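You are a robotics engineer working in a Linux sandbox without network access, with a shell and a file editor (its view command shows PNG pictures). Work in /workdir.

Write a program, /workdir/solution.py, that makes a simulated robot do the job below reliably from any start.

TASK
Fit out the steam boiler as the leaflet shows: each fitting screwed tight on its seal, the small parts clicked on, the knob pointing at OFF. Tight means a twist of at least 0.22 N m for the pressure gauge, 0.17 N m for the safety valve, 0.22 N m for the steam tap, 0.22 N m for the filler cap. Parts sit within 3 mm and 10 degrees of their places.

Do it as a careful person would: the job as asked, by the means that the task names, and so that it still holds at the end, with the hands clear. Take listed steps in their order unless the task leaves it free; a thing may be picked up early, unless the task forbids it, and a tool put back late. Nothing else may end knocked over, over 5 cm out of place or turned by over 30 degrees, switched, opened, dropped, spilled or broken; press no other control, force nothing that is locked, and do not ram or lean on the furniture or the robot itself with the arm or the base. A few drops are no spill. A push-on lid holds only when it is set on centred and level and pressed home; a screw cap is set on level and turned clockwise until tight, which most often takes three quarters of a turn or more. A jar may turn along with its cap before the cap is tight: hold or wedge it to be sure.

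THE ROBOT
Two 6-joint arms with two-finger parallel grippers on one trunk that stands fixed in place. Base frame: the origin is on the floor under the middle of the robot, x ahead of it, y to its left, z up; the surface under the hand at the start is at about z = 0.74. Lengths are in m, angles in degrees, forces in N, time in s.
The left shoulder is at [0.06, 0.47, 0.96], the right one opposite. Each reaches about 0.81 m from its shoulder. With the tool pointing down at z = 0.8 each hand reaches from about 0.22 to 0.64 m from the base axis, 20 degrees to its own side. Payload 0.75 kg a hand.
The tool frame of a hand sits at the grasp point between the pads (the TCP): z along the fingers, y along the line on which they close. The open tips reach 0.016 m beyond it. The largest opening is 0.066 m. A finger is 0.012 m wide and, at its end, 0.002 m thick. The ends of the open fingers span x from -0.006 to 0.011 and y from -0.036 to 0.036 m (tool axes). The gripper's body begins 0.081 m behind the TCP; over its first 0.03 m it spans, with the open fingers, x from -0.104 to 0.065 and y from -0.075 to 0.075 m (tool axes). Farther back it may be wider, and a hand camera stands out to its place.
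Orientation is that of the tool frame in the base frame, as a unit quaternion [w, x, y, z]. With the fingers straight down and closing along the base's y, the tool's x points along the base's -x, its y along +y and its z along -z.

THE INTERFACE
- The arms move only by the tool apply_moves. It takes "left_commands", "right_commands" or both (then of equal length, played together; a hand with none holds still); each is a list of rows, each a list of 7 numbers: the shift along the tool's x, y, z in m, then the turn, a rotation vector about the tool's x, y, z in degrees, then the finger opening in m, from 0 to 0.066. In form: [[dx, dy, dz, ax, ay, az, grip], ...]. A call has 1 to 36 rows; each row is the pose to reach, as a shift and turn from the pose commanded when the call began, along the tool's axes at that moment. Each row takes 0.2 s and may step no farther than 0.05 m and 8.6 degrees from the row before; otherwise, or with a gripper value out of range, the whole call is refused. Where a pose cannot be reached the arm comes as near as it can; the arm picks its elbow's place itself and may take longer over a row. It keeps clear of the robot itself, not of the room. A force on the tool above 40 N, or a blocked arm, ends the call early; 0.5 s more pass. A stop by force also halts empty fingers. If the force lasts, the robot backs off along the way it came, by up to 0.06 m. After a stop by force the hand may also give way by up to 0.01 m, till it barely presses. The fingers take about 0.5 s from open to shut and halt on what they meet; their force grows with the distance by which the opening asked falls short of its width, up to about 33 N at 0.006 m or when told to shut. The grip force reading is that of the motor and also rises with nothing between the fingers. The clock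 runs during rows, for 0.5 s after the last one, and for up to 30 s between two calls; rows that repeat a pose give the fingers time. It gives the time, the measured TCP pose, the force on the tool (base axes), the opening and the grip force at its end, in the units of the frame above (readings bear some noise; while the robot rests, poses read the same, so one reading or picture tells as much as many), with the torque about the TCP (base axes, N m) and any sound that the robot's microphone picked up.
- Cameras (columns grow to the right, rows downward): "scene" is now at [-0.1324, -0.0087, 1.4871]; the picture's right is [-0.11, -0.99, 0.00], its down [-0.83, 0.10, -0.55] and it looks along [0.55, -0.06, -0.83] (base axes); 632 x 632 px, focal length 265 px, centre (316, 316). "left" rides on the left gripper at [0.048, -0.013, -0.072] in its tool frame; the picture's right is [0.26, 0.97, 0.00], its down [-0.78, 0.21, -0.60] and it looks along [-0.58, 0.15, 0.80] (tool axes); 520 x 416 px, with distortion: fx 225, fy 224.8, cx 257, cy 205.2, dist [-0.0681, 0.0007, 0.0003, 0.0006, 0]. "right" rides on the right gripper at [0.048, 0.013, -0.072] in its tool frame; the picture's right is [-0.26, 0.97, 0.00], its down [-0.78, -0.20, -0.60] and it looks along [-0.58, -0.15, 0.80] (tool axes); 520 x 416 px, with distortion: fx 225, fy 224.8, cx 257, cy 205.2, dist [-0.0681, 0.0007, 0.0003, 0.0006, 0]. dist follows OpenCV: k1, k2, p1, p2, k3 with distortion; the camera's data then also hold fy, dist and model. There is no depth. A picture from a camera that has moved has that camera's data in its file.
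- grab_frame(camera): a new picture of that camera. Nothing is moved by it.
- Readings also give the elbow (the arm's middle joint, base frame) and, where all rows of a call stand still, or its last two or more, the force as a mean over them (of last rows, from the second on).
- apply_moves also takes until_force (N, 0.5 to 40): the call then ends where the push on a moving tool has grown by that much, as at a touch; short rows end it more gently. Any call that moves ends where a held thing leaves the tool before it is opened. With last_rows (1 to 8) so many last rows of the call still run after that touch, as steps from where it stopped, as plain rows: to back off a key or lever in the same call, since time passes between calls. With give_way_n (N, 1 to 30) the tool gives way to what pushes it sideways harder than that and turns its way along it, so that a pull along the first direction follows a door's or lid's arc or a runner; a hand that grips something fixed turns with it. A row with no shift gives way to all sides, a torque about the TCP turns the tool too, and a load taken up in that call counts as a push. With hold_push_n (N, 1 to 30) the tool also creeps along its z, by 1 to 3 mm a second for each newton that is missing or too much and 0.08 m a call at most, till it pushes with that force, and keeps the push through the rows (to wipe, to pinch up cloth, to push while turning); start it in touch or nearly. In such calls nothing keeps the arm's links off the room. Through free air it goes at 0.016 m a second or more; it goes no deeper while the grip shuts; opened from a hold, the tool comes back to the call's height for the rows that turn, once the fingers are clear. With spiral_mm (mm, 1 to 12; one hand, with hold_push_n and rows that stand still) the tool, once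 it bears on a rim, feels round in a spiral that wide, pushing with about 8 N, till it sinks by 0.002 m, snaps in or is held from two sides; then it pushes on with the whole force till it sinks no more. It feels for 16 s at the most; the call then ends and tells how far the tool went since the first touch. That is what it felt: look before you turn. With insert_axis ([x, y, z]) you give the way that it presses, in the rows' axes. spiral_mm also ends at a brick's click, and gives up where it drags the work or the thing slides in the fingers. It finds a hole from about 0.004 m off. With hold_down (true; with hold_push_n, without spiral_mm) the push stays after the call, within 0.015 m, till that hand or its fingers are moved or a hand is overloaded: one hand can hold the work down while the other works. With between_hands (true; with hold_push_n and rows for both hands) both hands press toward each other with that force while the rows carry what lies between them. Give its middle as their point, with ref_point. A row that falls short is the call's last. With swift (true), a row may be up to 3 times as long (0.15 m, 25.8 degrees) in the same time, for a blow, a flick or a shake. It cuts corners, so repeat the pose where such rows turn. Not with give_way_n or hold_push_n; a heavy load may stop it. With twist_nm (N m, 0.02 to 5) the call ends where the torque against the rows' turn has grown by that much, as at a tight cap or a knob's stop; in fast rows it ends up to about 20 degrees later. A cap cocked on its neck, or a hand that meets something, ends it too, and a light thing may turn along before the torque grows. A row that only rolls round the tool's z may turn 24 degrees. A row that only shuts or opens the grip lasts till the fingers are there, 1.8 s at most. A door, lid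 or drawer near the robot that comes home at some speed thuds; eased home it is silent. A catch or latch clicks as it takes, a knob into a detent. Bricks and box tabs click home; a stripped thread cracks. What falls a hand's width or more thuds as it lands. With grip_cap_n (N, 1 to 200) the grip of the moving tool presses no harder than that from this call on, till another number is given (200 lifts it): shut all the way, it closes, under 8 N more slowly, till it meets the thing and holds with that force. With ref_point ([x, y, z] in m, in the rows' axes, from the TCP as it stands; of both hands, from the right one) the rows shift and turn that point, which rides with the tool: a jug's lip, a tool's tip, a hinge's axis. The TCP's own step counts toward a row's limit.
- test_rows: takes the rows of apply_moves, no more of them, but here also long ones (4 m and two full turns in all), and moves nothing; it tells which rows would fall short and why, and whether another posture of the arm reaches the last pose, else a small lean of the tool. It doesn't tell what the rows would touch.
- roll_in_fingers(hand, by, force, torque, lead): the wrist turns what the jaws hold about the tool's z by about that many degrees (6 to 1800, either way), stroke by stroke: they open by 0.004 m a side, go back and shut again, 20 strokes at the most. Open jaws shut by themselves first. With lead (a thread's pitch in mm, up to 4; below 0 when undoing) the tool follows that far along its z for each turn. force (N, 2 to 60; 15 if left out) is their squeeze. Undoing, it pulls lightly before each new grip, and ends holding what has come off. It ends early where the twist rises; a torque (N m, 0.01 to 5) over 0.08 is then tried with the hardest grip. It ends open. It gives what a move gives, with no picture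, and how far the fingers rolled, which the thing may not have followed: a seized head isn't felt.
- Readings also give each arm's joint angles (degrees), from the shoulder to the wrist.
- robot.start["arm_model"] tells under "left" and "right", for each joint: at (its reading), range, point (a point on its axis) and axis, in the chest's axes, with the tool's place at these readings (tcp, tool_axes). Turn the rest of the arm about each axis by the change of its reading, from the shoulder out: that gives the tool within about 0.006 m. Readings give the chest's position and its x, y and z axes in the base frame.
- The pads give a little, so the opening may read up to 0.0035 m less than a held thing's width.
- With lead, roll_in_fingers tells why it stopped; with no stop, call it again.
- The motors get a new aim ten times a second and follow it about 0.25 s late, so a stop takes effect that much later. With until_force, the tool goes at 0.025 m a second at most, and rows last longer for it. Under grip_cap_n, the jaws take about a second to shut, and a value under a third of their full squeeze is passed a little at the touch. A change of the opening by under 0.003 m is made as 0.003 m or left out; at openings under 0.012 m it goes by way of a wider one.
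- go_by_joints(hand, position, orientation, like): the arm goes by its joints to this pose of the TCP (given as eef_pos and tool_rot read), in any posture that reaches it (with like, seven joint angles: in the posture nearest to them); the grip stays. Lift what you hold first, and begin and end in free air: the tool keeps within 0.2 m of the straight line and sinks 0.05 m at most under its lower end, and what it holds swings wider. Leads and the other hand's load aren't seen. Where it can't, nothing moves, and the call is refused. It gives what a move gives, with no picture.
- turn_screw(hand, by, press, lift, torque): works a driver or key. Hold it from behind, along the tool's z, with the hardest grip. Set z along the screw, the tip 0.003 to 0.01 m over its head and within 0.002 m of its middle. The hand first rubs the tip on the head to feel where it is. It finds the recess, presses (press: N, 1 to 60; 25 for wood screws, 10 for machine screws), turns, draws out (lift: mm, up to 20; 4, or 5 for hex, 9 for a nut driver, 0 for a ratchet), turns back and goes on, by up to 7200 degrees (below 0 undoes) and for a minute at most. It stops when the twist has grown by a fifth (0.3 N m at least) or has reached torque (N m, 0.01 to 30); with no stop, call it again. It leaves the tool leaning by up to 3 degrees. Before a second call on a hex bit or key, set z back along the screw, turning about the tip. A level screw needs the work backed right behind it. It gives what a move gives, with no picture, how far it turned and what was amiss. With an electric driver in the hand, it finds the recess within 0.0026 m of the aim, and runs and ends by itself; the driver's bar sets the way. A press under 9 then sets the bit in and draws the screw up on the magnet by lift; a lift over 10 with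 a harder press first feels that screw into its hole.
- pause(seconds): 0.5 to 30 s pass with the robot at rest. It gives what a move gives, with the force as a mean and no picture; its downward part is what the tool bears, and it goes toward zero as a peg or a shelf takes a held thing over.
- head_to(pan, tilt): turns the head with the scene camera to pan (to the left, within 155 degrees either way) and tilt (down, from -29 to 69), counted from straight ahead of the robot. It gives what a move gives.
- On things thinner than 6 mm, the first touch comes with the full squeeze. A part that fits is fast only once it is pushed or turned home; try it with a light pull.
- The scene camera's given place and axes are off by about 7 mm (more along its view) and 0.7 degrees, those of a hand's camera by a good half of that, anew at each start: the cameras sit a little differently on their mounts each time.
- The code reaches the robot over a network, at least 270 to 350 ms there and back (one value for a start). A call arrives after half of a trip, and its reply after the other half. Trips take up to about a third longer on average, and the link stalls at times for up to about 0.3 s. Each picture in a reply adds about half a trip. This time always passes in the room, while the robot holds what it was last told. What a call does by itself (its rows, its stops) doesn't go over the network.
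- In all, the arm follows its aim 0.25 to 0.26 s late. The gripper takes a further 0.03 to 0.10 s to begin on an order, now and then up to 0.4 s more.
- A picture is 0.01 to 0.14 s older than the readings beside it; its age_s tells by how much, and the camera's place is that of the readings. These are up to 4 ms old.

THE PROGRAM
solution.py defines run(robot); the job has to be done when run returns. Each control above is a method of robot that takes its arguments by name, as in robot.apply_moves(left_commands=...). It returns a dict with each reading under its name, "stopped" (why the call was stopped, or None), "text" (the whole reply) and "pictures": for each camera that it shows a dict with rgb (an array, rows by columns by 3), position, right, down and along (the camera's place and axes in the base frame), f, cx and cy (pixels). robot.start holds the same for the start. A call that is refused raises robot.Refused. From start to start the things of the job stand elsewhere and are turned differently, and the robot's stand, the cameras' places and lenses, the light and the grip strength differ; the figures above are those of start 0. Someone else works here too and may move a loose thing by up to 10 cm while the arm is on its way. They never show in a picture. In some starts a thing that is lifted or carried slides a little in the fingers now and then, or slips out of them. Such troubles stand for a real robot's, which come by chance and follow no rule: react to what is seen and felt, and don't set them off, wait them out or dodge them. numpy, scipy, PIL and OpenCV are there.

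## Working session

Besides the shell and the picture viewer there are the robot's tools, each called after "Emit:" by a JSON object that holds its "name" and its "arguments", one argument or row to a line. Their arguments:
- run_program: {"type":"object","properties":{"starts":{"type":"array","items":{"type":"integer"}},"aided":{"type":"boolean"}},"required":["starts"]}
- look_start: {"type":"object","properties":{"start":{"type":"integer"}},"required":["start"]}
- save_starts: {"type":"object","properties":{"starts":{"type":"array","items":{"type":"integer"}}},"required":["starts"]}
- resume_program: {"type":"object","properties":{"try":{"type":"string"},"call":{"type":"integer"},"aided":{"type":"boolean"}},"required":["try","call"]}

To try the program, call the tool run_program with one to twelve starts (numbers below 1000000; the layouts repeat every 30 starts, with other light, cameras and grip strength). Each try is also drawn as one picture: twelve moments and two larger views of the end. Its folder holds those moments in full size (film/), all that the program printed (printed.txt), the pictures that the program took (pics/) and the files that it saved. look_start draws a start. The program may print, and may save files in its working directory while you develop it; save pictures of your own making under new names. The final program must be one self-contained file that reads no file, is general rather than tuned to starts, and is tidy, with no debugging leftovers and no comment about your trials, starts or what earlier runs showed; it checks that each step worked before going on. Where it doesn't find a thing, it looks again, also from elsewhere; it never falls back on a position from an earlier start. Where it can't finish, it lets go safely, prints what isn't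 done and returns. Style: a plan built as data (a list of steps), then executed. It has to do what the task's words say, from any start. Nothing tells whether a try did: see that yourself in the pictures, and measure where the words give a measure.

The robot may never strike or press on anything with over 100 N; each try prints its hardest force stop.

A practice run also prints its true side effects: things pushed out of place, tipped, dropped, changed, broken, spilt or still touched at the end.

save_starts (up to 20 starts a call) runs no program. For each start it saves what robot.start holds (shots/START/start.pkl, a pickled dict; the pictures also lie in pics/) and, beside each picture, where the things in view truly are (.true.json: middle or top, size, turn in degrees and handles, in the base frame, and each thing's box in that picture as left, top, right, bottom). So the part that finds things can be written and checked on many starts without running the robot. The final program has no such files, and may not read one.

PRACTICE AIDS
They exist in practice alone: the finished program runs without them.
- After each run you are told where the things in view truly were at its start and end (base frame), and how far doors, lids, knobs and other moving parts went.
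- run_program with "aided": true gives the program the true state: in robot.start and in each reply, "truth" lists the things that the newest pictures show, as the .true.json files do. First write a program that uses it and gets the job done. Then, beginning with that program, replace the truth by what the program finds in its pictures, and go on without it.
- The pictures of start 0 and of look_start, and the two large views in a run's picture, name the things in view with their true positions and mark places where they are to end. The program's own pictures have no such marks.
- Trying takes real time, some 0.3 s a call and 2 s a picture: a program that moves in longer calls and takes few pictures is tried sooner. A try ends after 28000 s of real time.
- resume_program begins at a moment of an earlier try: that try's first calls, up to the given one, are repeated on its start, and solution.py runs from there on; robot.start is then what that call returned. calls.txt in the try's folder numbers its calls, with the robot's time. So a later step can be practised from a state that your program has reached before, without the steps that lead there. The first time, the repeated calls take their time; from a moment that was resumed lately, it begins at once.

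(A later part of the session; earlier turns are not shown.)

```bash
cd /workdir && cat src/e_vision.py src/f_things.py
```

```text
# ---------------------------------------------------------------------------- fitting shapes to pictures

TONES = np.array([(1 / 3, 1 / 3, 1 / 3), (1, -1, 0), (0.5, 0.5, -1)])


def material_maps(rgb):
    """For each material, how much each pixel looks like it, from 0 to 255."""
    r, g, b = cv2.split(cv2.GaussianBlur(rgb.astype(np.float32) / 255, (0, 0), 0.7))
    high, low = np.maximum(np.maximum(r, g), b), np.minimum(np.minimum(r, g), b)
    scale = high + 0.06
    red = ramp((r - g - np.maximum(g - b, 0)) / scale, 0.18, 0.36)
    yellow = (g - b) / (g + 0.03)
    gleam = ramp(g / scale, 0.82, 0.88) * ramp(yellow, 0.08, 0.18) * ramp(r, 0.8, 0.95)
    brass = np.maximum(ramp(yellow, 0.41, 0.55) * (r > 0.9 * g) * (r < 2.2 * g), gleam)
    colourless = ramp((high - low + 0.5 * (r - b)) / scale, 0.42, 0.24)
    brown = ramp((r - b) / scale, 0.15, 0.3) * (1 - red) * (1 - brass) * (r > g)
    level = np.quantile(r[brown > 0.9], 0.5) if (brown > 0.9).any() else 0.5
    level = np.clip(level, 0.38, 0.62)
    grey = colourless * ramp(high, 0.13, 0.24)
    dark = np.maximum(ramp(high, 0.27, 0.17), ramp(high / cv2.blur(scale, (15, 15)), 0.72, 0.52))
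    black = np.maximum(colourless * ramp(high, 0.75, 0.45), 0.8 * dark * (1 - brass) * (1 - red))
    maps = {RED: red, GREEN: ramp((g - np.maximum(r, b)) / scale, 0.05, 0.22), BLUE: ramp((b - r) / scale, 0.25, 0.45),
            BRASS: brass, STEEL: grey, GREY: grey, BLACK: black,
            WHITE: colourless * ramp(low, 0.5, 0.72), PALE: colourless * ramp(low / level, 0.7, 0.95),
            WOOD: brown * ramp(r / level, 1.25, 1.5), VAGUE: 0.35 + 0.65 * grey, HOLE: 0 * r,
            NOTHING: brown * (1 - black)}
    return np.array([(maps[material] * 255).astype(np.uint8) for material in range(NOTHING + 1)])


class View:
    """One picture and the lens that took it."""

    def __init__(self, picture, tint=1.0):
        self.raw = np.asarray(picture['rgb'])
        self.size = np.array(self.raw.shape[1::-1])
        self.focal = np.array([picture['f'], picture.get('fy', picture['f'])])
        self.middle = np.array([picture['cx'], picture['cy']])
        self.distortion = picture.get('dist', np.zeros(5))
        self.balance(tint)

    def balance(self, tint):
        """Takes out a colour cast, given as its ratio of red to blue."""
        self.rgb = np.clip(self.raw * tint ** np.array([-0.5, 0, 0.5]), 0, 255).astype(np.uint8, order='C')
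        self.maps = material_maps(self.rgb)

    def project(self, points):
        x, y = np.moveaxis(points[..., :2] / np.maximum(points[..., 2:], 1e-3), -1, 0)
        k1, k2, p1, p2 = self.distortion[:4]
        square = np.minimum(x * x + y * y, 3.6)
        radial = 1 + square * (k1 + k2 * square)
        return np.stack([x * radial + 2 * p1 * x * y + p2 * (square + 2 * x * x),
                         y * radial + 2 * p2 * x * y + p1 * (square + 2 * y * y)], -1) * self.focal + self.middle

    def rays(self, pixels):
        rays = np.c_[(pixels - self.middle) / self.focal, np.ones(len(pixels))]
        for _ in range(8):
            rays[:, :2] += (pixels - self.project(rays)) / self.focal
        return unit(rays)

    def contains(self, pixels, border=4):
        return ((pixels > border) & (pixels < self.size - 1 - border)).all(-1)

    def cells(self, pixels, cell=1):
        """Row and column indices of the cells that hold these pixels."""
        index = ((np.clip(pixels, 0, self.size - 1) + 0.5) / cell).astype(int)
        return index[..., 1], index[..., 0]

    def likeness(self, materials, pixels):
        return self.maps[(materials, *self.cells(pixels))] / 255


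class Backdrop:
    """What the known bodies hide in a view, and which colours they account for."""
    CELL = 4

    def __init__(self, view, bodies):
        columns, rows = -(-view.size // self.CELL)
        pixels = (np.mgrid[:rows, :columns][::-1].reshape(2, -1).T + 0.5) * self.CELL - 0.5
        distance, material = (a.reshape(rows, columns) for a in cast(bodies, view.rays(pixels)))
        self.view, self.distance = view, distance
        colourless = (STEEL, GREY, BLACK, WHITE, PALE, VAGUE)
        self.fresh = np.array([cv2.erode((~np.isin(material, colourless if kind in colourless else kind))
                                         .astype(np.float32), np.ones((3, 3))) for kind in range(NOTHING + 1)])
        self.fresh[PALE, material == WHITE] = 0.7  # a dial may stand in front of the leaflet

    def evidence(self, points, materials):
        """For points in the camera's frame: whether each would show, and whether its material shows there."""
        pixels = self.view.project(points)
        cells = self.view.cells(pixels, self.CELL)
        shows = self.view.contains(pixels) & (self.distance[cells] > norm(points, axis=-1) * 0.95 - 0.004)
        return shows * self.fresh[(materials, *cells)], self.view.likeness(materials, pixels)

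    def overlap(self, shape, poses):
        """How well the shape, at each pose, covers pixels of its own colours: 1 at best, 0 where unseen."""
        points, normals, materials = shape.skin
        points = apply(poses, points)
        facing = np.maximum(-(normals @ np.swapaxes(poses[:, :3, :3], 1, 2) * unit(points)).sum(-1), 0)
        shows, likeness = self.evidence(points, materials)
        return (facing * shows * (likeness - 0.35) / 0.65).sum(1) / (facing.sum(1) + 1e-9)


def search(score, covariance, seeds=None, rounds=8):
    """The parameters that score best near any of the seeds, bred from the best so far in ever smaller steps."""
    rng = np.random.default_rng(0)
    root = np.linalg.cholesky(covariance)
    seeds = np.zeros((1, len(root))) if seeds is None else seeds
    kept = np.c_[np.zeros(seeds.shape), seeds, score(seeds)]
    for i in range(rounds):
        young = np.resize(kept, (max(160, 3 * len(kept)), kept.shape[1]))
        z, seed = np.split(young[:, :-1], 2, axis=1)
        z += rng.normal(size=z.shape) * (rng.random(z.shape) < 0.6) * 1.2 * 0.7 ** i
        young[:, -1] = score(seed + z @ root.T) - 0.006 * (z ** 2).sum(1)
        kept = np.vstack([kept, young])
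        kept = kept[np.argsort(-kept[:, -1])[:max(4, 32 >> i // 2)]]
    z, seed = np.split(kept[0, :-1], 2)
    return seed + root @ z, kept[0, -1]


class Outline:
    """The open outline of a shape in a view, and the picture's edges that lie nearest to it."""

    def __init__(self, view, shape, T, others, reach):
        eye = -T[:3, 3] @ T[:3, :3]
        edges = [solid.outline(eye) for solid in shape.solids]
        inner = np.repeat([solid.material for solid in shape.solids], [len(edge[0]) for edge in edges])
        start, end, outward = (np.vstack(column) for column in zip(*edges))
        start, end, outward = apply(T, start), apply(T, end), outward @ T[:3, :3].T
        lengths = norm(np.cross(unit(start), unit(end)), axis=1) * view.focal[0]
        marks = np.arange(1.0, lengths.sum(), max(2.5, lengths.sum() / 700))
        i = np.searchsorted(np.cumsum(lengths), marks)
        points = end[i] + ((np.cumsum(lengths)[i] - marks) / lengths[i])[:, None] * (start - end)[i]
        framed = view.contains(view.project(points)) & (points[:, 2] > 0.55 * norm(points[:, :2], axis=1))
        points, i = points[framed], i[framed]
        side = unit(np.cross(points, (end - start)[i]))
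        side *= np.sign((side * outward[i]).sum(1) + 1e-12)[:, None] / view.focal[0]
        rays = np.vstack([unit(unit(points) + k * side) for k in (-1.5, 0.3, 1.5)])
        distance, material = (a.reshape(3, -1) for a in cast([(shape, T)] + others, rays))
        depth = norm(points, axis=1)
        alone = (material[1] == material[2]) | (material[1] == VAGUE)
        open_ = (material[0] == inner[i]) & (material[2] != inner[i]) & alone \
            & (distance[1] > depth - 0.0015) & (distance[2] > depth - 0.006)
        self.points, self.count = points[open_], open_.sum()
        if self.count:
            self.match(view, unit(end - start)[i][open_], side[open_], inner[i][open_], material[2][open_], reach)

    def match(self, view, tangent, side, inner, outer, reach):
        pixels = view.project(self.points)
        along = unit(view.project(self.points + 1e-4 * tangent) - pixels)
        across = along[:, ::-1] * [1, -1]
        across *= np.sign(((view.project(self.points + 0.02 * side) - pixels) * across).sum(1))[:, None]
        steps = np.arange(-reach - 2, reach + 2.01, 0.5)
        line = pixels[:, None] + steps[:, None] * across[:, None]
        tones = sum(cv2.remap(view.rgb, (line + k * along[:, None]).astype(np.float32), None, cv2.INTER_CUBIC,
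                              borderMode=cv2.BORDER_REPLICATE) / 765 for k in (-0.8, 0, 0.8)) @ TONES.T
        slope = norm(tones[:, 2:] - tones[:, :-2], axis=2)
        before, here, after = slope[:, 2:-4], slope[:, 3:-3], slope[:, 4:-2]
        fall = [maps[:, :-8] - maps[:, 8:] for maps in (view.likeness(m[:, None], line) for m in (inner, outer))]
        contrast = np.clip(np.maximum(fall[0], 0.5 * (fall[0] - fall[1])) + 0.5 * (inner == VAGUE)[:, None], 0, 1)
        merit = here / (here + 0.08) * (0.4 + 0.6 * contrast) * np.exp(-0.5 * (steps[4:-4] / (0.8 * reach)) ** 2)
        merit *= (here >= before) & (here > after)
        best = np.arange(self.count), merit.argmax(1)
        a, b, c = before[best], here[best], after[best]
        self.offset = steps[4:-4][best[1]] + 0.25 * np.clip((a - c) / (a - 2 * b + c - 1e-9), -2, 2)
        self.weight = (merit[best] > 0) * b ** 2 / (b ** 2 + 0.04 ** 2) * (0.4 + 0.6 * contrast[best])
        moves = [np.broadcast_to(axis, self.points.shape) for axis in np.eye(3)]
        moves += [np.radians(np.cross(axis, self.points)) for axis in np.eye(3)]
        self.rates = np.stack([((view.project(self.points + 1e-6 * move) - pixels) * across).sum(1) * 1e6
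                               for move in moves], 1)

    @property
    def support(self):
        """How many points of the outline lie on an edge of the right colours."""
        return (self.weight * np.exp(-(self.offset / 1.2) ** 2)).sum() if self.count else 0.0


VIEW_DOUBT = np.diag([0.15 * MM] * 3 + [0.07] * 3) ** 2


def fit(targets, covariance, x=None, reaches=(6, 5, 4, 3, 2, 2)):
    """Moves parameters till outlines lie on edges. A target is (view, shape, place, other bodies), where
    place(x) is the shape's pose in that view. Returns the parameters, their covariance and the outlines."""
    prior = np.linalg.inv(covariance)
    x = np.zeros(len(prior)) if x is None else x
    probe = np.sqrt(np.diag(covariance)) * 1e-3
    for reach in reaches:
        outlines, terms = [], []
        for view, shape, place, others in targets:
            poses = place(np.vstack([x, x + np.diag(probe)]))
            outlines.append(Outline(view, shape, poses[0], others, reach))
            if outlines[-1].count > 5:
                moves = poses[1:] @ inverse(poses[0])
                terms.append((outlines[-1], np.c_[moves[:, :3, 3], turn_of(moves[:, :3, :3])].T / probe))
        twists = [np.zeros(6) for _ in terms]
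        for width in (0.8, 0.5, 0.35, 0.3):
            information, pull, sums = prior.copy(), -prior @ x, []
            for (outline, chain), twist in zip(terms, twists):
                weight = outline.weight / (1 + ((outline.rates @ twist - outline.offset) / (width * reach)) ** 2) ** 2
                H, g = outline.rates.T @ (weight[:, None] * outline.rates), outline.rates.T @ (weight * outline.offset)
                soften = np.linalg.inv(np.eye(6) + H @ VIEW_DOUBT)
                sums.append((soften @ H, soften @ g))
                information += chain.T @ sums[-1][0] @ chain
                pull += chain.T @ sums[-1][1]
            step = np.linalg.solve(information, pull)
            twists = [chain @ step + VIEW_DOUBT @ (g - H @ chain @ step) for (_, chain), (H, g) in zip(terms, sums)]
        x = x + step
    return x, np.linalg.inv(information), outlines


def agreement(outlines):
    """The share of the outlines that the pictures bear out."""
    return sum(outline.support for outline in outlines) / (sum(outline.count for outline in outlines) + 10)


def vary(T, centre, x):
    """T turned about its own z by x[6], then nudged by x[:6] about a centre given in its own frame."""
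    return nudge(T, x[..., :6], apply(T, centre)) @ rot('z', x[..., 6])


# ---------------------------------------------------------------------------- the things of the job
# Sizes are in mm. A part's frame lies at its lower end, z along its axis; the boiler's on its top face.

BOILER_HEIGHT = 0.100
BOILER_TINT = 1.1  # red over blue
STUDS = {'GAUGE': (100, 13.6, 4.8, 2.2), 'SAFETY': (0, 15.15, 6.45, 3.75), 'STEAM': (-100, 16.85, 8.2, 5.4)}
SITES = {'WATER': (-36, 100), 'OUTLET': (-36, -105), 'red post': (-10, 30), 'green post': (-56, 30),
         'knob pin': (-39, -35), **{name: (56, stud[0]) for name, stud in STUDS.items()}}


def boiler_marks():
    solids = []
    for y, hexagon, radius, bore in STUDS.values():
        solids += [drum(BRASS, hexagon, 0, 4.6, at=(56, y), sides=6), drum(BRASS, radius, 4.6, 22.8, 0.65, at=(56, y)),
                   drum(HOLE, bore, 22.8, 22.85, at=(56, y), sides=14)]
    for site, colour, disc, radius in (('red post', RED, 11.9, 4.7), ('green post', GREEN, 13.4, 6.3)):
        solids += [drum(colour, disc, 0, 0.3, at=SITES[site]), drum(WHITE, radius, 0.3, 8.6, 0.65, at=SITES[site])]
    water, outlet = {'at': SITES['WATER'], 'sides': 32}, {'at': SITES['OUTLET']}
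    return solids + [drum(BRASS, 25.9, 0, 4.6, **water), drum(BRASS, 19.25, 4.6, 30.8, 0.65, **water),
                     drum(BLACK, 14.15, 30.8, 30.85, **water), drum(STEEL, 2.85, 0, 11.8, 0.65, at=SITES['knob pin']),
                     drum(STEEL, 10.9, 0, 20, **outlet), drum(HOLE, 5.05, 20, 20.05, **outlet)]


BOILER_BOX = loft(GREY, ((-88, 98), (-145.6, 145.6), -86), ((-88, 98), (-145.6, 145.6), -3.4),
                  ((-84.6, 94.6), (-142.2, 142.2), 0))
BOILER_CASE = Shape(BOILER_BOX)
BOILER_MARKS = Shape(*boiler_marks())
BOILER = Shape(BOILER_BOX, *BOILER_MARKS.solids)
BOILER_FOOT = Shape(block(BLACK, (-91, 101), (-149, 149), (-100, -74)), block(GREY, (-7, 17), (-172, 172), (-100, -94)))
BOILER_BULKS = [slab((-88, 98), (-146, 146), (-100, 0)), slab((-91, 101), (-149, 149), (-100, -74)),
                slab((-7, 17), (-172, 172), (-100, -93)),
                post(26, 0, 4.6, SITES['WATER']), post(19.3, 0, 31, SITES['WATER']), post(11, 0, 20, SITES['OUTLET']),
                post(4.7, 0, 8.6, SITES['red post']), post(6.3, 0, 8.6, SITES['green post']),
                post(2.9, 0, 12, SITES['knob pin'])]
for y_, hexagon_, radius_, _ in STUDS.values():
    BOILER_BULKS += [post(hexagon_, 0, 4.6, (56, y_)), post(radius_, 0, 23, (56, y_))]

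LEAFLET = Shape(block(WHITE, (0, 3), (-210, 210), (0, 306)).moved(rot('y', 30)))
LEAFLET_FOOT = Shape(block(GREY, (4, 193), (-210, 210), (0, 3)))
LEAFLET_BULK = slab((-4, 40), (-220, 220), (0, 315)).moved(rot('y', 30))
TABLE_TOP = slab((-212, 400), (-650, 650), (-200, 100))
OFF_TABLE = Shape(block(GREY, (-3000, -212), (-3000, 3000), (-110, -100)),
                  *(block(GREY, (-212, 3000), (650 * s, 3000 * s), (-110, -100)) for s in (1, -1)))
ROOM_BULKS = [slab((-300, 190), (-900, 900), (700, 850))] + [post(100, 740, 1020, (60, y)) for y in (-470, 470)]

FINGER = [Shape(loft(BLACK, ((-26.4, 23.35), (7.13 * s, 32.9 * s), -55), ((-0.65, 9.17), (0, 1.93 * s), 16)))
          for s in (1, -1)]
KNUCKLE = [Shape(drum(BLACK, 13, 7.5 * s, 31 * s, sides=16, frame=shift(0.0166, 0, -0.0511) @ rot('x', -90)),
                 block(BLACK, (-25, 28), (7.5 * s, 32 * s), (-85, -55))) for s in (1, -1)]


AZIMUTHS = np.arange(0, 360, 15)
LEANS = np.arange(-142.5, 143, 7.5)
HALF_TIP = 4.9


class Hold:
    """A way to put the fingertips on a thing: how low on its axis they come (how high, from its lower end), how
    wide it is between them, how far past the axis they reach, by how much their line may be off the thing's y,
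    and how far beside the axis they meet. With no depth, their lowest corners stand on the thing. A loose hold
    shuts only to that width. One that is rolled onto a ring's faces sets it down on its far edge, to fall flat."""

    def __init__(self, low, width, depth=5.5, skew=90, aside=0, roll=0, leans=(0, 135), loose=False, high=99):
        self.width, self.loose, self.aside, self.roll = width * MM, loose, aside, roll
        sine, cosine = np.sin(np.radians(LEANS)), np.cos(np.radians(LEANS))
        dip = depth * np.abs(cosine) + HALF_TIP * np.abs(sine) * (depth > 0)
        self.points = TIP + np.c_[HALF_TIP * np.sign(LEANS) * (depth == 0), 0 * sine, 0 * sine - depth] * MM
        heights = np.where(np.abs(LEANS) > 90, np.minimum(low + dip, high - dip), low + dip)
        self.tools = shift(z=heights[:, None] * MM) @ rot('z', AZIMUTHS) @ shift(y=aside * MM) \
            @ (rot('x', -roll) @ rot('y', 180 - LEANS) @ shift(*-self.points.T))[:, None]
        self.fits = (np.abs(LEANS) == np.clip(np.abs(LEANS), *leans))[:, None] & (np.abs(wrap(AZIMUTHS, 180)) <= skew)
        self.any_spin, self.widest = skew == 90, 0.015 if roll else 2 * (abs(aside) - 1.5) * MM if aside else WIDE
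        edge = shift(y=-aside * MM)
        drop = edge @ rot('x', roll / 2) @ inverse(edge) if roll else shift(z=max(0, 1 - low) * MM)
        self.drops = rot('z', AZIMUTHS) @ drop @ rot('z', -AZIMUTHS)

    def opening(self, play):
        return min(self.widest, self.width + 2 * play)


class Thing:
    """Something on the table: how it looks, the room it takes, and how a hand may take it."""

    def __init__(self, name, colour, solids, bulks, tilts=(0,), period=0, holds=(), squeeze=30, spanner=None):
        self.name, self.colour, self.shape, self.bulks, self.holds = name, colour, Shape(*solids), bulks, holds
        self.tilts = tilts            # of its axis, in the poses in which it can rest; the usual one first
        self.habit = 0.1              # how much better a fit has to be to make an unusual tilt believed
        self.period = period          # its look repeats after this turn about its axis; 0 if it is round
        self.squeeze = squeeze        # N, with which it is carried
        self.spanner = spanner        # the hold with which it is pulled tight, if its first one would slip
        self.whole = self.shape       # what it looks like with all that it carries at the start
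        self.middle = self.patch(colour)
        self.clues = {colour: None}   # colours that give it away, each with the part to look for if not the whole
        if colour == PALE:            # a dial may face away, and then its foot shows
            self.clues[BRASS] = Shape(*(solid for solid in solids if solid.material != PALE))
        self.radius, _, self.height = self.shape.corners.max(0)
        self.is_ring = name in PEG_SEATS
        self.haunts, self.expected = [], []  # the poses in which it is looked for first: on its site, and where it was
        self.T, self.fitted, self.jammed, self.clicked = None, False, False, False
        self.misses, self.turned = 0, 0
        self.trying, self.failed = [], []  # the grasp in use, and those with which something went wrong
        if not self.is_ring:
            for hold in holds:
                gaps = clearance(shift(z=2) @ hold.tools, hand_balls(hold.opening(0.002)),
                                 [bulk.moved(shift(z=2)) for bulk in bulks])
                hold.fits &= gaps.reshape(hold.fits.shape) > 0

    def patch(self, colour):
        """The point on its axis round which it has this colour."""
        return UP * self.shape.skin[0][self.shape.skin[2] == colour, 2].mean()

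    @property
    def centre(self):
        return apply(self.T, self.middle)

    def resting(self, tilt, x, y, floor):
        """Its pose when it rests at that tilt with its middle over x, y."""
        T = max(rot('y', tilt) @ rot('z', np.arange(0, 360, 30)) @ pose(-self.middle), key=self.lowest)
        return shift(x, y, floor - self.lowest(T)) @ T

    def surface(self, T):
        """Points on its outside at pose T, as balls of no size."""
        points = np.vstack([bulk.moved(T).surface() for bulk in self.bulks])
        return np.c_[points, np.zeros(len(points))]

    def lowest(self, T):
        return apply(T, self.shape.corners)[:, 2].min()


def seal(name, colour, inner, outer):
    """A small ring is cradled between the fingertips, a large one taken by its wall; one that leans, by its faces."""
    if inner < 8:
        holds = [Hold(low, 2 * outer - 2.1, depth, leans=(0, 55), loose=True) for low, depth in ((-4, 6), (0.2, 3))]
    else:
        holds = [Hold(1.4, 6.5, 3, aside=s * (outer - 3.5), leans=(0, 55)) for s in (1, -1)]
    holds += [Hold(0.5, 5, 1.5, aside=s * (outer - 3), roll=s * 72, leans=(0, 0)) for s in (1, -1)]
    return Thing(name, colour, washer(colour, inner, outer, 4), [post(outer, 0, 4)], holds=holds, squeeze=20)


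def lens(name, colour, radius):
    return Thing(name, colour, [drum(colour, radius, 0, 17, 0.8)], [post(radius, 0, 17)], (0, 90, 180),
                 holds=[Hold(6, 2 * radius, high=15)])


SEAL_PEGS = {'black seal': ((-35, -35), 18.2), 'green seal': ((35, -35), 7.7), 'blue seal': ((35, 40), 4.0),
             'red seal': ((-35, 40), 5.7)}
PEG_SEAT = 0.022
PEG_SEATS = {name: shift(x * MM, y * MM, PEG_SEAT) for name, ((x, y), _) in SEAL_PEGS.items()}
FITTING_PEGS = [((40, 38), 18), ((-39, 39), 7.5), ((-39, -45), 4.5), ((40, -45), 6)]
RAKES = ('safety valve', 'steam tap')  # their last hold is the one for raking
SPOUT = shift(z=0.03) @ rot('y', 90)


def laden(board, rings):
    return Shape(*board.shape.solids, *(solid.moved(PEG_SEATS[ring.name]) for ring in rings for solid in ring.shape.solids))


def make_things():
    """Everything that lies about, in the order in which it is best looked for."""
    board = block(WOOD, (-80, 80), (-80, 80), (0, 10))
    pegs = [solid for at, radius in SEAL_PEGS.values()
            for solid in (drum(WOOD, radius + 3.7, 10, 22, at=at), drum(WOOD, radius, 22, 27.6, at=at))]
    lobes = [drum(RED, 6.4, 0, 16, at=rot('z', a)[:2, 0] * 13.6, sides=14) for a in range(0, 360, 60)]
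    things = [
        Thing('seal board', WOOD, [board] + pegs, [slab((-80, 80), (-80, 80), (0, 10))]
              + [bulk for at, radius in SEAL_PEGS.values()
                 for bulk in (post(radius + 3.7, 10, 22, at), post(radius, 22, 27.6, at))], period=360),
        Thing('fitting board', WOOD, [board] + [drum(VAGUE, radius, 10, 20, at=at) for at, radius in FITTING_PEGS],
              [slab((-80, 80), (-80, 80), (0, 10))] + [post(radius, 10, 20, at) for at, radius in FITTING_PEGS],
              period=360),
        Thing('stopper stand', WOOD, [drum(WOOD, 22, 0, 20), drum(HOLE, 5, 20, 20.05)], [post(22, 0, 20)]),
        seal('black seal', BLACK, 19.8, 25.8), seal('green seal', GREEN, 9.05, 15.05),
        seal('red seal', RED, 7.25, 13.35), seal('blue seal', BLUE, 5.55, 11.75),
        Thing('filler cap', BLACK, [drum(BLACK, 24.6, 0, 46, 0.8, sides=32)], [post(25, 0, 46)], (0, 90, 180),
              holds=[Hold(30, 49.6, 7, high=34)]),
        Thing('pressure gauge', PALE,
              [drum(BRASS, 11.5, 0, 22, sides=6, phase=30), drum(BRASS, 6.5, 22, 27.5),
               drum(VAGUE, 24.75, 27.5, 45, 1.6, sides=32), drum(PALE, 22.4, 45, 45.05, sides=32)],
              [post(11.5, 0, 27.5), post(24.8, 27.5, 45)], (0, 63, 90, 180), 60, [Hold(31, 49.5, high=43)]),
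        Thing('strainer', STEEL,
              [drum(VAGUE, 12.5, 0, 22), drum(STEEL, 18, 22, 24, sides=32), block(VAGUE, (-7, 7), (-2.5, 2.5), (24, 38))],
              [post(12.5, 0, 22), post(18, 22, 24), slab((-7, 7), (-2.5, 2.5), (24, 38))], (0, 80), 180,
              [Hold(27.5, 5, 4.5, 0), Hold(6, 25, leans=(80, 135))]),
        Thing('red handwheel', RED, [drum(RED, 20, 0, 16, sides=6)] + lobes, [post(19, 0, 16)], (0, 90, 180), 60,
              [Hold(4, 38, high=14)]),
        Thing('safety valve', BRASS,
              [drum(BRASS, 13, 0, 18, sides=6, phase=30), drum(BRASS, 10.45, 18, 30.1),
               lathe(BRASS, [(12.5, 30.1), (12.5, 53.8), (6.3, 57)]), drum(RED, 3, 57, 62, sides=14),
               drum(RED, 6.55, 62, 66), drum(HOLE, 6.8, -0.05, 0)],
              [post(12.7, 0, 54), post(6.6, 54, 66)], (89, 0), 60,
              [Hold(40, 25), Hold(31, 25), Hold(1, 27, leans=(135, 150), high=11)], spanner=Hold(5, 27)),
        Thing('steam tap', BRASS,
              [drum(BRASS, 14.75, 0, 18, sides=6, phase=30), drum(BRASS, 12.15, 18, 45.9, 0.65),
               drum(STEEL, 2.8, 45.9, 57.5, 0.7, sides=14), drum(HOLE, 8.4, -0.05, 0),
               lathe(BRASS, [(5.1, 10), (5.2, 20), (4, 25.8)], sides=14, frame=SPOUT)],
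              [post(14.5, 0, 18), post(12.2, 18, 46), post(3, 46, 58), post(5.5, 0, 26).moved(SPOUT)], (95, 0), 360,
              [Hold(37.5, 24.3), Hold(1, 30, leans=(135, 150), high=11)], spanner=Hold(5, 30.5, skew=15)),
        Thing('heat knob', BLACK,
              [drum(BLACK, 16.4, 0, 20, 0.9), block(WHITE, (0.8, 15.1), (-2.15, 2.15), (20, 20.1))],
              [post(16.4, 0, 20)], (0, 90, 180), 360, [Hold(7, 32.8, high=17)]),
        Thing('blue stopper', BLUE, [lathe(STEEL, [(3.2, 0), (4.2, 1), (4.2, 16.2)]), drum(BLUE, 10, 16.2, 36, 0.7)],
              [post(4.2, 0, 16), post(10, 16, 36)], (91, 180), holds=[Hold(23, 20, high=33)]),
        lens('green lens', GREEN, 10), lens('red lens', RED, 8.5)]
    things = {thing.name: thing for thing in things}
    things['seal board'].whole = laden(things['seal board'], [things[name] for name in PEG_SEATS])
    return things
```

```bash
cd /workdir && cat src/g_world.py
```

```text
# ---------------------------------------------------------------------------- what is known of the scene

# The unknowns of the calibration, with their usual sizes: for each arm its joint offsets, its camera's
# mount and its footing; then the height and tilt of the robot's stand, and the boiler's shift and turn.
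ARM_DOUBT = [1.0, 0.6, 0.6, 3.0, 2.0, 3.5] + [3.5 * MM] * 3 + [0.35] * 3 + [1.5 * MM] * 3 + [0.15] * 2
DOUBT = np.diag(ARM_DOUBT * 2 + [2 * MM, 0.3, 0.3, 0.012, 0.012, 1.2]) ** 2
OWN = {'left': slice(0, 17), 'right': slice(17, 34)}
CELL = 0.004
FAINT, LIKELY, SURE = 0.26, 0.38, 0.72
GRID = np.stack(np.meshgrid(np.arange(0.235, 0.83, CELL), np.arange(-0.66, 0.66, CELL), indexing='ij'), -1)


def from_above(side, point, tilt=0.0, azimuth=0.0, roll=0.0):
    """A tool pose pointing down at a point, leaning outward from the shoulder or by an azimuth from that."""
    outward = heading(np.asarray(point) - SHOULDER[side])
    return shift(*np.moveaxis(point, -1, 0)) @ rot('z', outward + azimuth) @ rot('y', 180 - tilt) @ rot('z', roll)


def on_peg(thing, T, tilt=25):
    return thing.is_ring and tilt_of(T) < tilt and abs(T[2, 3] - TABLE - PEG_SEAT - MM) < 0.006


def leaning(ring):
    """The pose, from its seat, of a ring that leans on its peg with the far edge on the board."""
    return shift(0, -0.008, 0) @ rot('x', np.degrees(np.arcsin(min(0.0127 / ring.radius, 0.92))))


class World:
    """The arms' true joint angles, the boiler's place and the things' places, all worked out from pictures."""

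    def __init__(self, robot):
        self.robot = robot
        self.arms = {}
        self.arms.update({side: Arm(robot, side, self.arms) for side in SIDES})
        self.things = make_things()
        self.rng = np.random.default_rng(0)
        self.errors, self.doubt = np.zeros(len(DOUBT)), DOUBT
        self.first_views, self.last_views, self.tints = {}, {}, dict.fromkeys(SIDES, 1.0)
        self.boiler_guess = self.leaflet = self.last_taken = None
        self.dragged = np.zeros(3)  # how far prying has shifted the seal board

    # The calibration

    def mount(self, side, errors):
        return nudge(nominal_mount(side), errors[..., OWN[side]][..., 6:12])

    def stand(self, side, errors):
        zero = 0 * errors[..., :1]
        footing = nudge(np.eye(4), np.concatenate([errors[..., OWN[side]][..., 12:], zero], -1), SHOULDER[side])
        whole = np.concatenate([zero, zero, errors[..., 34:37], zero], -1)
        return nudge(np.eye(4), whole, np.array([0.45, 0, TABLE])) @ footing

    def camera(self, view, errors=None):
        errors = self.errors if errors is None else errors
        tool = forward(view.side, view.read + errors[..., OWN[view.side]][..., :6])
        return self.stand(view.side, errors) @ tool @ self.mount(view.side, errors)

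    def boiler_at(self, errors):
        return shift(errors[..., 37], errors[..., 38]) @ self.boiler_guess @ rot('z', errors[..., 39])

    @property
    def boiler(self):
        return self.boiler_at(self.errors)

    def adopt(self, errors, doubt):
        self.errors, self.doubt = errors, doubt
        for side, arm in self.arms.items():
            arm.offset, arm.mount, arm.stand = errors[OWN[side]][:6], self.mount(side, errors), self.stand(side, errors)

    def calibrate(self, targets, search_with=(), least=0.25):
        """Updates the calibration from (view, shape, place, others), if the pictures bear the fit out."""
        targets = [(view, shape, lambda x, place=place: place(self.errors + x), others)
                   for view, shape, place, others in targets]
        start, reaches = None, (3, 2, 2)
        if search_with:
            backdrops = [Backdrop(view, others) for view, _, _, others in targets]
            seeds = self.rng.multivariate_normal(0 * self.errors, 0.6 * self.doubt, 500)
            start, _ = search(lambda x: np.mean([backdrop.overlap(shape, target[2](x)) for backdrop, target, shapes
                                                 in zip(backdrops, targets, search_with) for shape in shapes], 0),
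                              0.3 * self.doubt, seeds, rounds=10)
            reaches = (9, 7, 5, 4, 3, 2, 2)
        x, doubt, outlines = fit(targets, self.doubt, start, reaches)
        trusted = bool(agreement(outlines) > least and sum(outline.support for outline in outlines) > 40)
        if trusted:
            self.adopt(self.errors + x, doubt)
        return trusted

    def finger_targets(self, view):
        return [(view, finger, lambda errors, s=s: inverse(self.mount(view.side, errors)) @ shift(y=s * view.width / 2),
                 self.hand_bodies(view)[2:]) for finger, s in zip(FINGER, (1, -1))]

    def boiler_target(self, view):
        others = [body for body in self.bodies(view) if body[0] is not BOILER]
        return view, BOILER, lambda errors: inverse(self.camera(view, errors)) @ self.boiler_at(errors), others

    def calibrate_mount(self, view):
        """Fits the camera's mount to the open fingers in its picture."""
        self.first_views[view.side] = view
        self.calibrate(self.finger_targets(view), [[finger] for finger in FINGER])

    def calibrate_on_boiler(self, view, searching=False):
        view.shows_boiler = self.calibrate([self.boiler_target(view)], [[BOILER, BOILER_MARKS]] * searching)
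        return view.shows_boiler

    def calibrate_afresh(self, views):
        """Solves for the whole calibration from all these views at once."""
        targets = [self.boiler_target(view) for view in views if view.shows_boiler]
        targets += [target for view in views for target in self.finger_targets(view)]
        errors, doubt, _ = fit(targets, DOUBT, self.errors, (4, 3, 2, 2))
        self.adopt(errors, doubt)

    def calibrate_colours(self, views):
        """Takes a camera's colour cast from the boiler's grey top in its views."""
        top, colours = apply(self.boiler, np.mgrid[-0.08:0.09:0.01, -0.14:0.14:0.01, :1].reshape(3, -1).T), []
        for view in views:
            rays = unit(apply(inverse(self.camera(view)), top))
            pixels = view.project(rays)
            colours.append(view.raw[view.cells(pixels[view.contains(pixels) & (cast(self.bodies(view), rays)[1] == GREY)])])
        red, _, blue = np.median(np.vstack(colours), 0)
        self.tints[views[0].side] = np.clip(red / blue / BOILER_TINT, 0.75, 1.33)
        for view in views:
            view.balance(self.tints[view.side])

    def find_fixtures(self, picture):
        """A first place for the boiler, and the leaflet's, from a picture of the head camera."""
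        view = View(picture)
        back = inverse(pose(picture['position'], np.array([picture['right'], picture['down'], picture['along']]).T))
        backdrop = Backdrop(view, [])

        def place(x, height):
            return shift(x[..., 0], x[..., 1], height + x[..., 2]) @ rot('z', x[..., 3])

        def locate(shapes, xs, ys, height, turn_doubt):
            seeds = np.array([(x, y, 0, 0) for x in xs for y in ys])
            doubt = np.diag([0.008, 0.008, 0.005, turn_doubt]) ** 2
            x, score = search(lambda x: np.mean([backdrop.overlap(shape, back @ place(x, height))
                                                 for shape in shapes], 0), doubt, seeds)
            x += fit([(view, shapes[0], lambda dx: back @ place(x + dx, height), [])], doubt)[0]
            return place(x * [1, 1, 0, 1], height), score

        across = np.arange(-0.2, 0.21, 0.012)
        boiler, score = locate([BOILER, BOILER_MARKS], np.arange(0.36, 0.61, 0.012), across, TABLE + BOILER_HEIGHT, 1)
        self.boiler_guess = pose(boiler[:3, 3])
        self.leaflet = locate([LEAFLET], np.arange(0.64, 0.79, 0.02), across[::2], TABLE, 4)[0]
        return score > 0.05

    def refit_leaflet(self, views):
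        """Places the leaflet by the hands' views, as the head's does not tell its distance well."""
        def place(x):
            return self.leaflet @ shift(x[..., 0], x[..., 1]) @ rot('z', x[..., 2])

        targets = [(view, LEAFLET, lambda x, back=inverse(self.camera(view)): back @ place(x),
                    [body for body in self.bodies(view) if body[0] is not LEAFLET]) for view in views]
        fits = [fit(targets, np.diag([0.03, 0.02, 2]) ** 2, np.array([x, 0, 0]), (14, 9, 5, 3, 2))
                for x in (0.02, 0, -0.02, -0.04, -0.06, -0.08)]
        self.leaflet = place(max(fits, key=lambda found: agreement(found[2]))[0])

    # What stands where

    def placed(self, without=()):
        held = [arm.held for arm in self.arms.values()]
        return [thing for thing in self.things.values()
                if thing.T is not None and thing not in without and thing not in held]

    def bulks(self, without=()):
        bulks = ROOM_BULKS + [LEAFLET_BULK.moved(self.leaflet)] + [bulk.moved(self.boiler) for bulk in BOILER_BULKS]
        return bulks + [bulk.moved(thing.T) for thing in self.placed(without) for bulk in thing.bulks]

    def hand_bodies(self, view, without=()):
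        back = inverse(self.arms[view.side].mount)
        load = [] if view.held is None or view.held in without else [(view.held.shape, back @ view.in_hand)]
        return [(shape, back @ shift(y=s * view.width / 2)) for pair in (FINGER, KNUCKLE)
                for shape, s in zip(pair, (1, -1))] + load

    def bodies(self, view, without=()):
        """All known bodies in the frame of a view's camera."""
        back = inverse(self.camera(view))
        standing = [(shape, self.boiler) for shape in (BOILER, BOILER_FOOT, OFF_TABLE)]
        standing += [(shape, self.leaflet) for shape in (LEAFLET, LEAFLET_FOOT)]
        standing += [(thing.shape, thing.T) for thing in self.placed(without)]
        return self.hand_bodies(view, without) + [(shape, back @ T) for shape, T in standing]

    def floor(self, xy):
        """The height of what a thing would rest on at these places."""
        supports = [bulk.moved(self.boiler) for bulk in BOILER_BULKS]
        supports += [bulk.moved(thing.T) for thing in self.placed() if thing.colour == WOOD for bulk in thing.bulks]
        height = np.full(xy.shape[:-1], TABLE)
        for bulk in supports:
            inside = bulk.distance(np.concatenate([xy, np.full(height.shape + (1,), bulk.T[2, 3])], -1)) < 0
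            height = np.maximum(height, inside * (bulk.T[2, 3] + bulk.half[2]))
        return height

    # Looking

    def look(self, arm):
        view = View(self.robot.grab_frame(camera=arm.side)['pictures'][arm.side], self.tints[arm.side])
        view.side, view.read, view.width = arm.side, arm.read, arm.width
        view.held, view.in_hand, view.window = arm.held, arm.in_hand, None
        self.last_views[arm.side] = view
        return view

    def sharpness(self, view, camera, points, distance):
        """From 0 to 1, how well a view from that pose would show each point, past the open or loaded fingers."""
        view = self.first_views[view.side] if view.held is None else view
        if view.window is None:
            clear = np.isinf(Backdrop(view, self.hand_bodies(view)).distance)
            view.window = cv2.erode(clear.astype(np.uint8), np.ones((7, 7) if view.held is None else (3, 3))) > 0
        local = apply(inverse(camera), points)
        pixels, far = view.project(local), norm(local, axis=1)
        shows = view.contains(pixels, 20) & (local[:, 2] > 0.6 * far) & view.window[view.cells(pixels, 4)]
        rays = unit(points - camera[:3, 3])
        for solid, T in ((BOILER_BOX, self.boiler), (LEAFLET.solids[0], self.leaflet)):
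            shows &= solid.hit(apply(inverse(T), camera[:3, 3]), rays @ T[:3, :3]) > far
        return shows * np.minimum(1, (distance / far) ** 2) * ramp(-rays[:, 2], 0.2, 0.65)

    def coverage(self, views, points, distance):
        return sum(self.sharpness(view, self.camera(view), points, distance) for view in views)

    def balls(self, arm):
        balls = hand_balls(max(arm.grip, arm.width))
        return balls if arm.held is None else np.vstack([balls, arm.held.surface(arm.in_hand) + [0, 0, 0, 0.002]])

    def vantage(self, arm, points, worth, distance, bulks, unlike=()):
        """How much of what is worth seeing a hand's camera can show, and from which joint angles;
        postures like those of the given views count less."""
        count, uniform = 2000, self.rng.uniform
        back = uniform(0.7, 1.25, count) * distance - 0.075
        tools = from_above(arm.side, points[self.rng.choice(len(points), count, p=worth / worth.sum())],
                           uniform(0, 55, count), uniform(-130, 130, count), uniform(-180, 180, count)) \
            @ shift(uniform(-0.05, 0.4, count) * back - 0.01, 0, -back)
        q = arm.joints_for(tools)
        usable = np.flatnonzero((slack(q) > 2) & (q[:, 2] > 48) & (tools[:, 1, 3] * SIGN[arm.side] > -0.15))[:250]
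        if len(usable):
            usable = usable[clearance(tools[usable], self.balls(arm), bulks) > 0.022][:110]
        like = (self.first_views if arm.held is None else self.last_views)[arm.side]
        gains = np.array([worth @ self.sharpness(like, tools[i] @ arm.mount, points, distance) for i in usable])
        gains /= 1 + np.abs(q[usable] - arm.q).max(1) / 700
        for view in unlike:
            gains *= ramp(norm((q[usable] - view.read) * [2, 1.5, 1.5, 1, 1, 0.7], axis=1), 10, 130)
        return (gains.max(), q[usable[gains.argmax()]]) if len(gains) else (0.0, None)

    # Finding things

    def refine(self, thing, T, views, doubt, shape=None, reaches=(6, 5, 4, 3, 2, 2)):
        """The pose near T at which the thing's outline lies on the pictures' edges, and how well it does."""
        shape, centre = shape or thing.shape, thing.middle
        scenes = [(view, inverse(self.camera(view)), self.bodies(view, [thing])) for view in views]
        x, _, outlines = fit([(view, shape, lambda x, back=back: back @ vary(T, centre, x), others)
                              for view, back, others in scenes], np.diag(doubt) ** 2, reaches=reaches)
        return vary(T, centre, x), outlines

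    def best_spin(self, thing, T, views, shape):
        """T turned about its axis to where a spout, a mark or a corner shows."""
        spins = T @ rot('z', np.arange(0, thing.period or 1, 90 if thing.colour == WOOD else 15))
        lowest = np.array([thing.lowest(spin) for spin in spins])
        spins = spins[lowest > lowest.max() - 0.003]
        scenes = [(view, inverse(self.camera(view)), self.bodies(view, [thing])) for view in views]
        return T if len(spins) == 1 else max(spins, key=lambda spin: sum(
            Outline(view, shape, back @ spin, others, 3).support for view, back, others in scenes))

    def floors(self, xy, radius):
        """The heights of the ground at a place and all round it."""
        return self.floor(xy + radius * np.vstack([(0, 0), rot('z', AZIMUTHS)[:, :2, 0]]))

    def peg_seats(self, thing):
        board = self.things['seal board']
        return [board.T @ PEG_SEATS[thing.name]] if thing.is_ring and board.T is not None else []

    def uneven(self, thing, T):
        """Whether there is a step in the ground that the thing may lie across, or a wall that a ring may lean on."""
        centre = apply(T, thing.shape.centre)
        floors = self.floors(centre[:2], thing.shape.radius)
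        steps = (floors > floors.min() + 3 * MM) & (thing.is_ring | (floors < centre[2] + 2 * MM))
        return thing.colour != WOOD and not on_peg(thing, T, 8) and steps.any()

    def rest_doubt(self, thing, T, spread, swing):
        """How far a resting thing may be from T, in the order of vary(); on level ground its tilt is known."""
        uneven, lying = self.uneven(thing, T), abs(T[2, 2]) < 0.8
        tipping = 8 if thing.is_ring and (uneven or tilt_of(T) > 8) else 4 if uneven else 2 if lying else 0.3
        return np.array([spread, spread, (4 if uneven else 2) * MM, tipping, tipping, swing if lying else 0.1, 10])

    def grounded(self, thing, T, rest):
        """T on the peg that it is close to, at the height of a resting pose if the ground is even, or else over it."""
        if on_peg(thing, T, 8):
            return next((seat for seat in self.peg_seats(thing) if norm(gap(seat, T)[:3]) < 0.01), T)
        if self.uneven(thing, T):
            foot = min(apply(T, thing.shape.corners), key=lambda corner: corner[2])
            return above(T, max(0, self.floors(foot[:2], 0.006).min() - foot[2]))
        return above(T, apply(rest, thing.middle)[2] - apply(T, thing.middle)[2])

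    def sightings(self, thing, colour, height, backdrops):
        """The places where most views show a patch of one of the thing's colours, that high over the ground."""
        points = np.dstack([GRID, self.floor(GRID) + height])
        seen = weight = 0
        for backdrop in backdrops:
            local = apply(inverse(self.camera(backdrop.view)), points)
            shows, likeness = backdrop.evidence(local, colour)
            shows = (shows == 1) / (norm(local, axis=-1) ** 2 + 0.05) * 0.1
            seen, weight = seen + shows * likeness, weight + shows
        size = 0.4 * thing.shape.radius / CELL
        near, wide = (cv2.GaussianBlur(seen / (weight + 0.15), (0, 0), size * k) for k in (1, 2.5))
        response = near - 0.7 * wide
        peaks = (response == cv2.dilate(response, np.ones((2 * int(2 * size) + 3,) * 2))) & (response > 0.06)
        return GRID[peaks][np.argsort(-response[peaks])[:4]]

    def try_at(self, thing, T, backdrops, pivot=None, part=None):
        """The merit of the best pose for the thing resting about as at T, turned anyhow round a pivot, and that pose."""
        shape, tilt = thing.whole, tilt_of(T)
        probes = apply(T, shape.centre) + 0.6 * shape.radius * np.vstack([np.eye(3), -np.eye(3)[:2]])
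        shown = [self.coverage([backdrop.view], probes, 0.1).mean() for backdrop in backdrops]
        backdrops = [backdrops[i] for i in np.argsort(shown)[::-1][:3] if shown[i] > 0.15 * max(shown)]
        if not backdrops:
            return 0.0, None
        views, lying = [backdrop.view for backdrop in backdrops], 20 < tilt < 160
        pivot = thing.middle if pivot is None else pivot
        backs = [inverse(self.camera(view)) for view in views]

        def overlap(poses):
            return np.mean([backdrop.overlap(part or shape, back @ poses) for backdrop, back in zip(backdrops, backs)], 0)

        yaws, spins = range(0, 360 if lying else 1, 20), range(0, thing.period or 1, 90 if lying else 15)
        seeds = np.array([(0, 0, 0, 0, 0, yaw, spin) for yaw in yaws for spin in spins], float)
        doubt = self.rest_doubt(thing, T, 0.002 + 0.12 * shape.radius, 12)
        x, score = search(lambda x: overlap(vary(T, pivot, x)), np.diag(doubt) ** 2, seeds)
        best = (0.0, None)
        for flip in (0, 180)[:1 + lying]:
            if score > 0.1 and best[0] < SURE:
                found, _ = self.refine(thing, vary(T, pivot, x + flip * np.eye(7)[5]), views, doubt, shape, (6, 4))
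                found = self.best_spin(thing, found, views, shape)
                found, outlines = self.refine(thing, found, views, doubt, shape, (4, 3, 2))
                merit = agreement(outlines) + 0.3 * overlap(found[None])[0] - thing.habit * (abs(tilt - thing.tilts[0]) > 20)
                best = max(best, (merit, self.grounded(thing, found, T)), key=lambda claim: claim[0])
        return best

    def leads(self, thing, backdrops):
        """Yields the poses round which a thing is to be sought, likely ones first, with the rest of what try_at takes."""
        pegs = self.peg_seats(thing)
        for T in pegs + thing.haunts + thing.expected + [above(T, 3 * MM) @ rot('y', 21) for T in pegs]:
            yield T, thing.middle
        for T in pegs:
            yield T @ leaning(thing), inverse(leaning(thing))[:3, 3]
        for tilt, (colour, part) in product(thing.tilts, thing.clues.items()):
            patch = thing.patch(colour)
            *beside, height = apply(thing.resting(tilt, 0, 0, 0), patch)
            places = self.sightings(thing, colour, height, backdrops)
            for xy in places:
                yield thing.resting(tilt, *xy - beside, self.floor(xy)), patch, part
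            for xy, lean in product(places, (28, 55, 85) * thing.is_ring):
                for floor in np.unique(self.floors(xy, thing.radius))[:2]:
                    yield thing.resting(lean, *xy, floor), patch

    def claim(self, thing, backdrops):
        """The merit of the thing's likeliest pose in these views, and that pose."""
        best = (0.0, None)
        for T, *how in self.leads(thing, backdrops):
            best = max(best, self.try_at(thing, T, backdrops, *how), key=lambda found: found[0])
            if best[0] >= SURE:
                break
        return best

    def identify(self, views):
        """Places the things that are not yet placed: the wooden ones in turn, then whichever shows best."""
        missing = [thing for thing in self.things.values() if thing.T is None]
        for group in [[t] for t in missing if t.colour == WOOD] + [[t for t in missing if t.colour != WOOD]]:
            claims = {}
            while group:
                if len(claims) < len(group):
                    backdrops = [Backdrop(view, self.bodies(view)) for view in views]
                    claims.update({thing: self.claim(thing, backdrops) for thing in group if thing not in claims})
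                winner = max(group, key=lambda thing: claims[thing][0])
                if claims[winner][0] < LIKELY:
                    break
                winner.T = claims.pop(winner)[1]
                group.remove(winner)
                claims = {thing: (merit, T) for thing, (merit, T) in claims.items() if T is None or norm(
                    apply(T, thing.middle) - winner.centre) > 0.7 * (thing.shape.radius + winner.shape.radius)}

    def follow_board(self, views):
        """Follows the seal board, which shifts at a touch, and the rings that still sit on its pegs."""
        board, riders = self.things['seal board'], [thing for thing in self.placed() if on_peg(thing, thing.T, 8)]
        if board.T is None or self.coverage(views, board.centre[None], 0.2)[0] < 0.5:
            return
        riders = [ring for ring in riders if norm(gap(ring.T, self.peg_seats(ring)[0])[:3]) < 0.015]
        for ring in riders:
            ring.T = None
        board.whole = laden(board, riders)
        merit, T = self.try_at(board, board.T, [Backdrop(view, self.bodies(view, [board])) for view in views])
        if merit > LIKELY and abs(gap(T, board.T)[5]) < 40:
            board.T = T
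        for ring in riders:
            ring.T = self.peg_seats(ring)[0]

    def review(self, views):
        """Places anew whatever these views show not to be where it was, and what is missing."""
        self.follow_board(views)
        gone = {}
        for thing in self.placed():
            if not thing.fitted and self.coverage(views, thing.centre[None], 0.2)[0] > 0.9:
                backdrops = [Backdrop(view, self.bodies(view, [thing])) for view in views]
                if self.try_at(thing, thing.T, backdrops)[0] < LIKELY:
                    gone[thing], thing.T = thing.T, None
        self.identify(views)
        for thing, T in gone.items():
            thing.T = T if thing.T is None else thing.T
```

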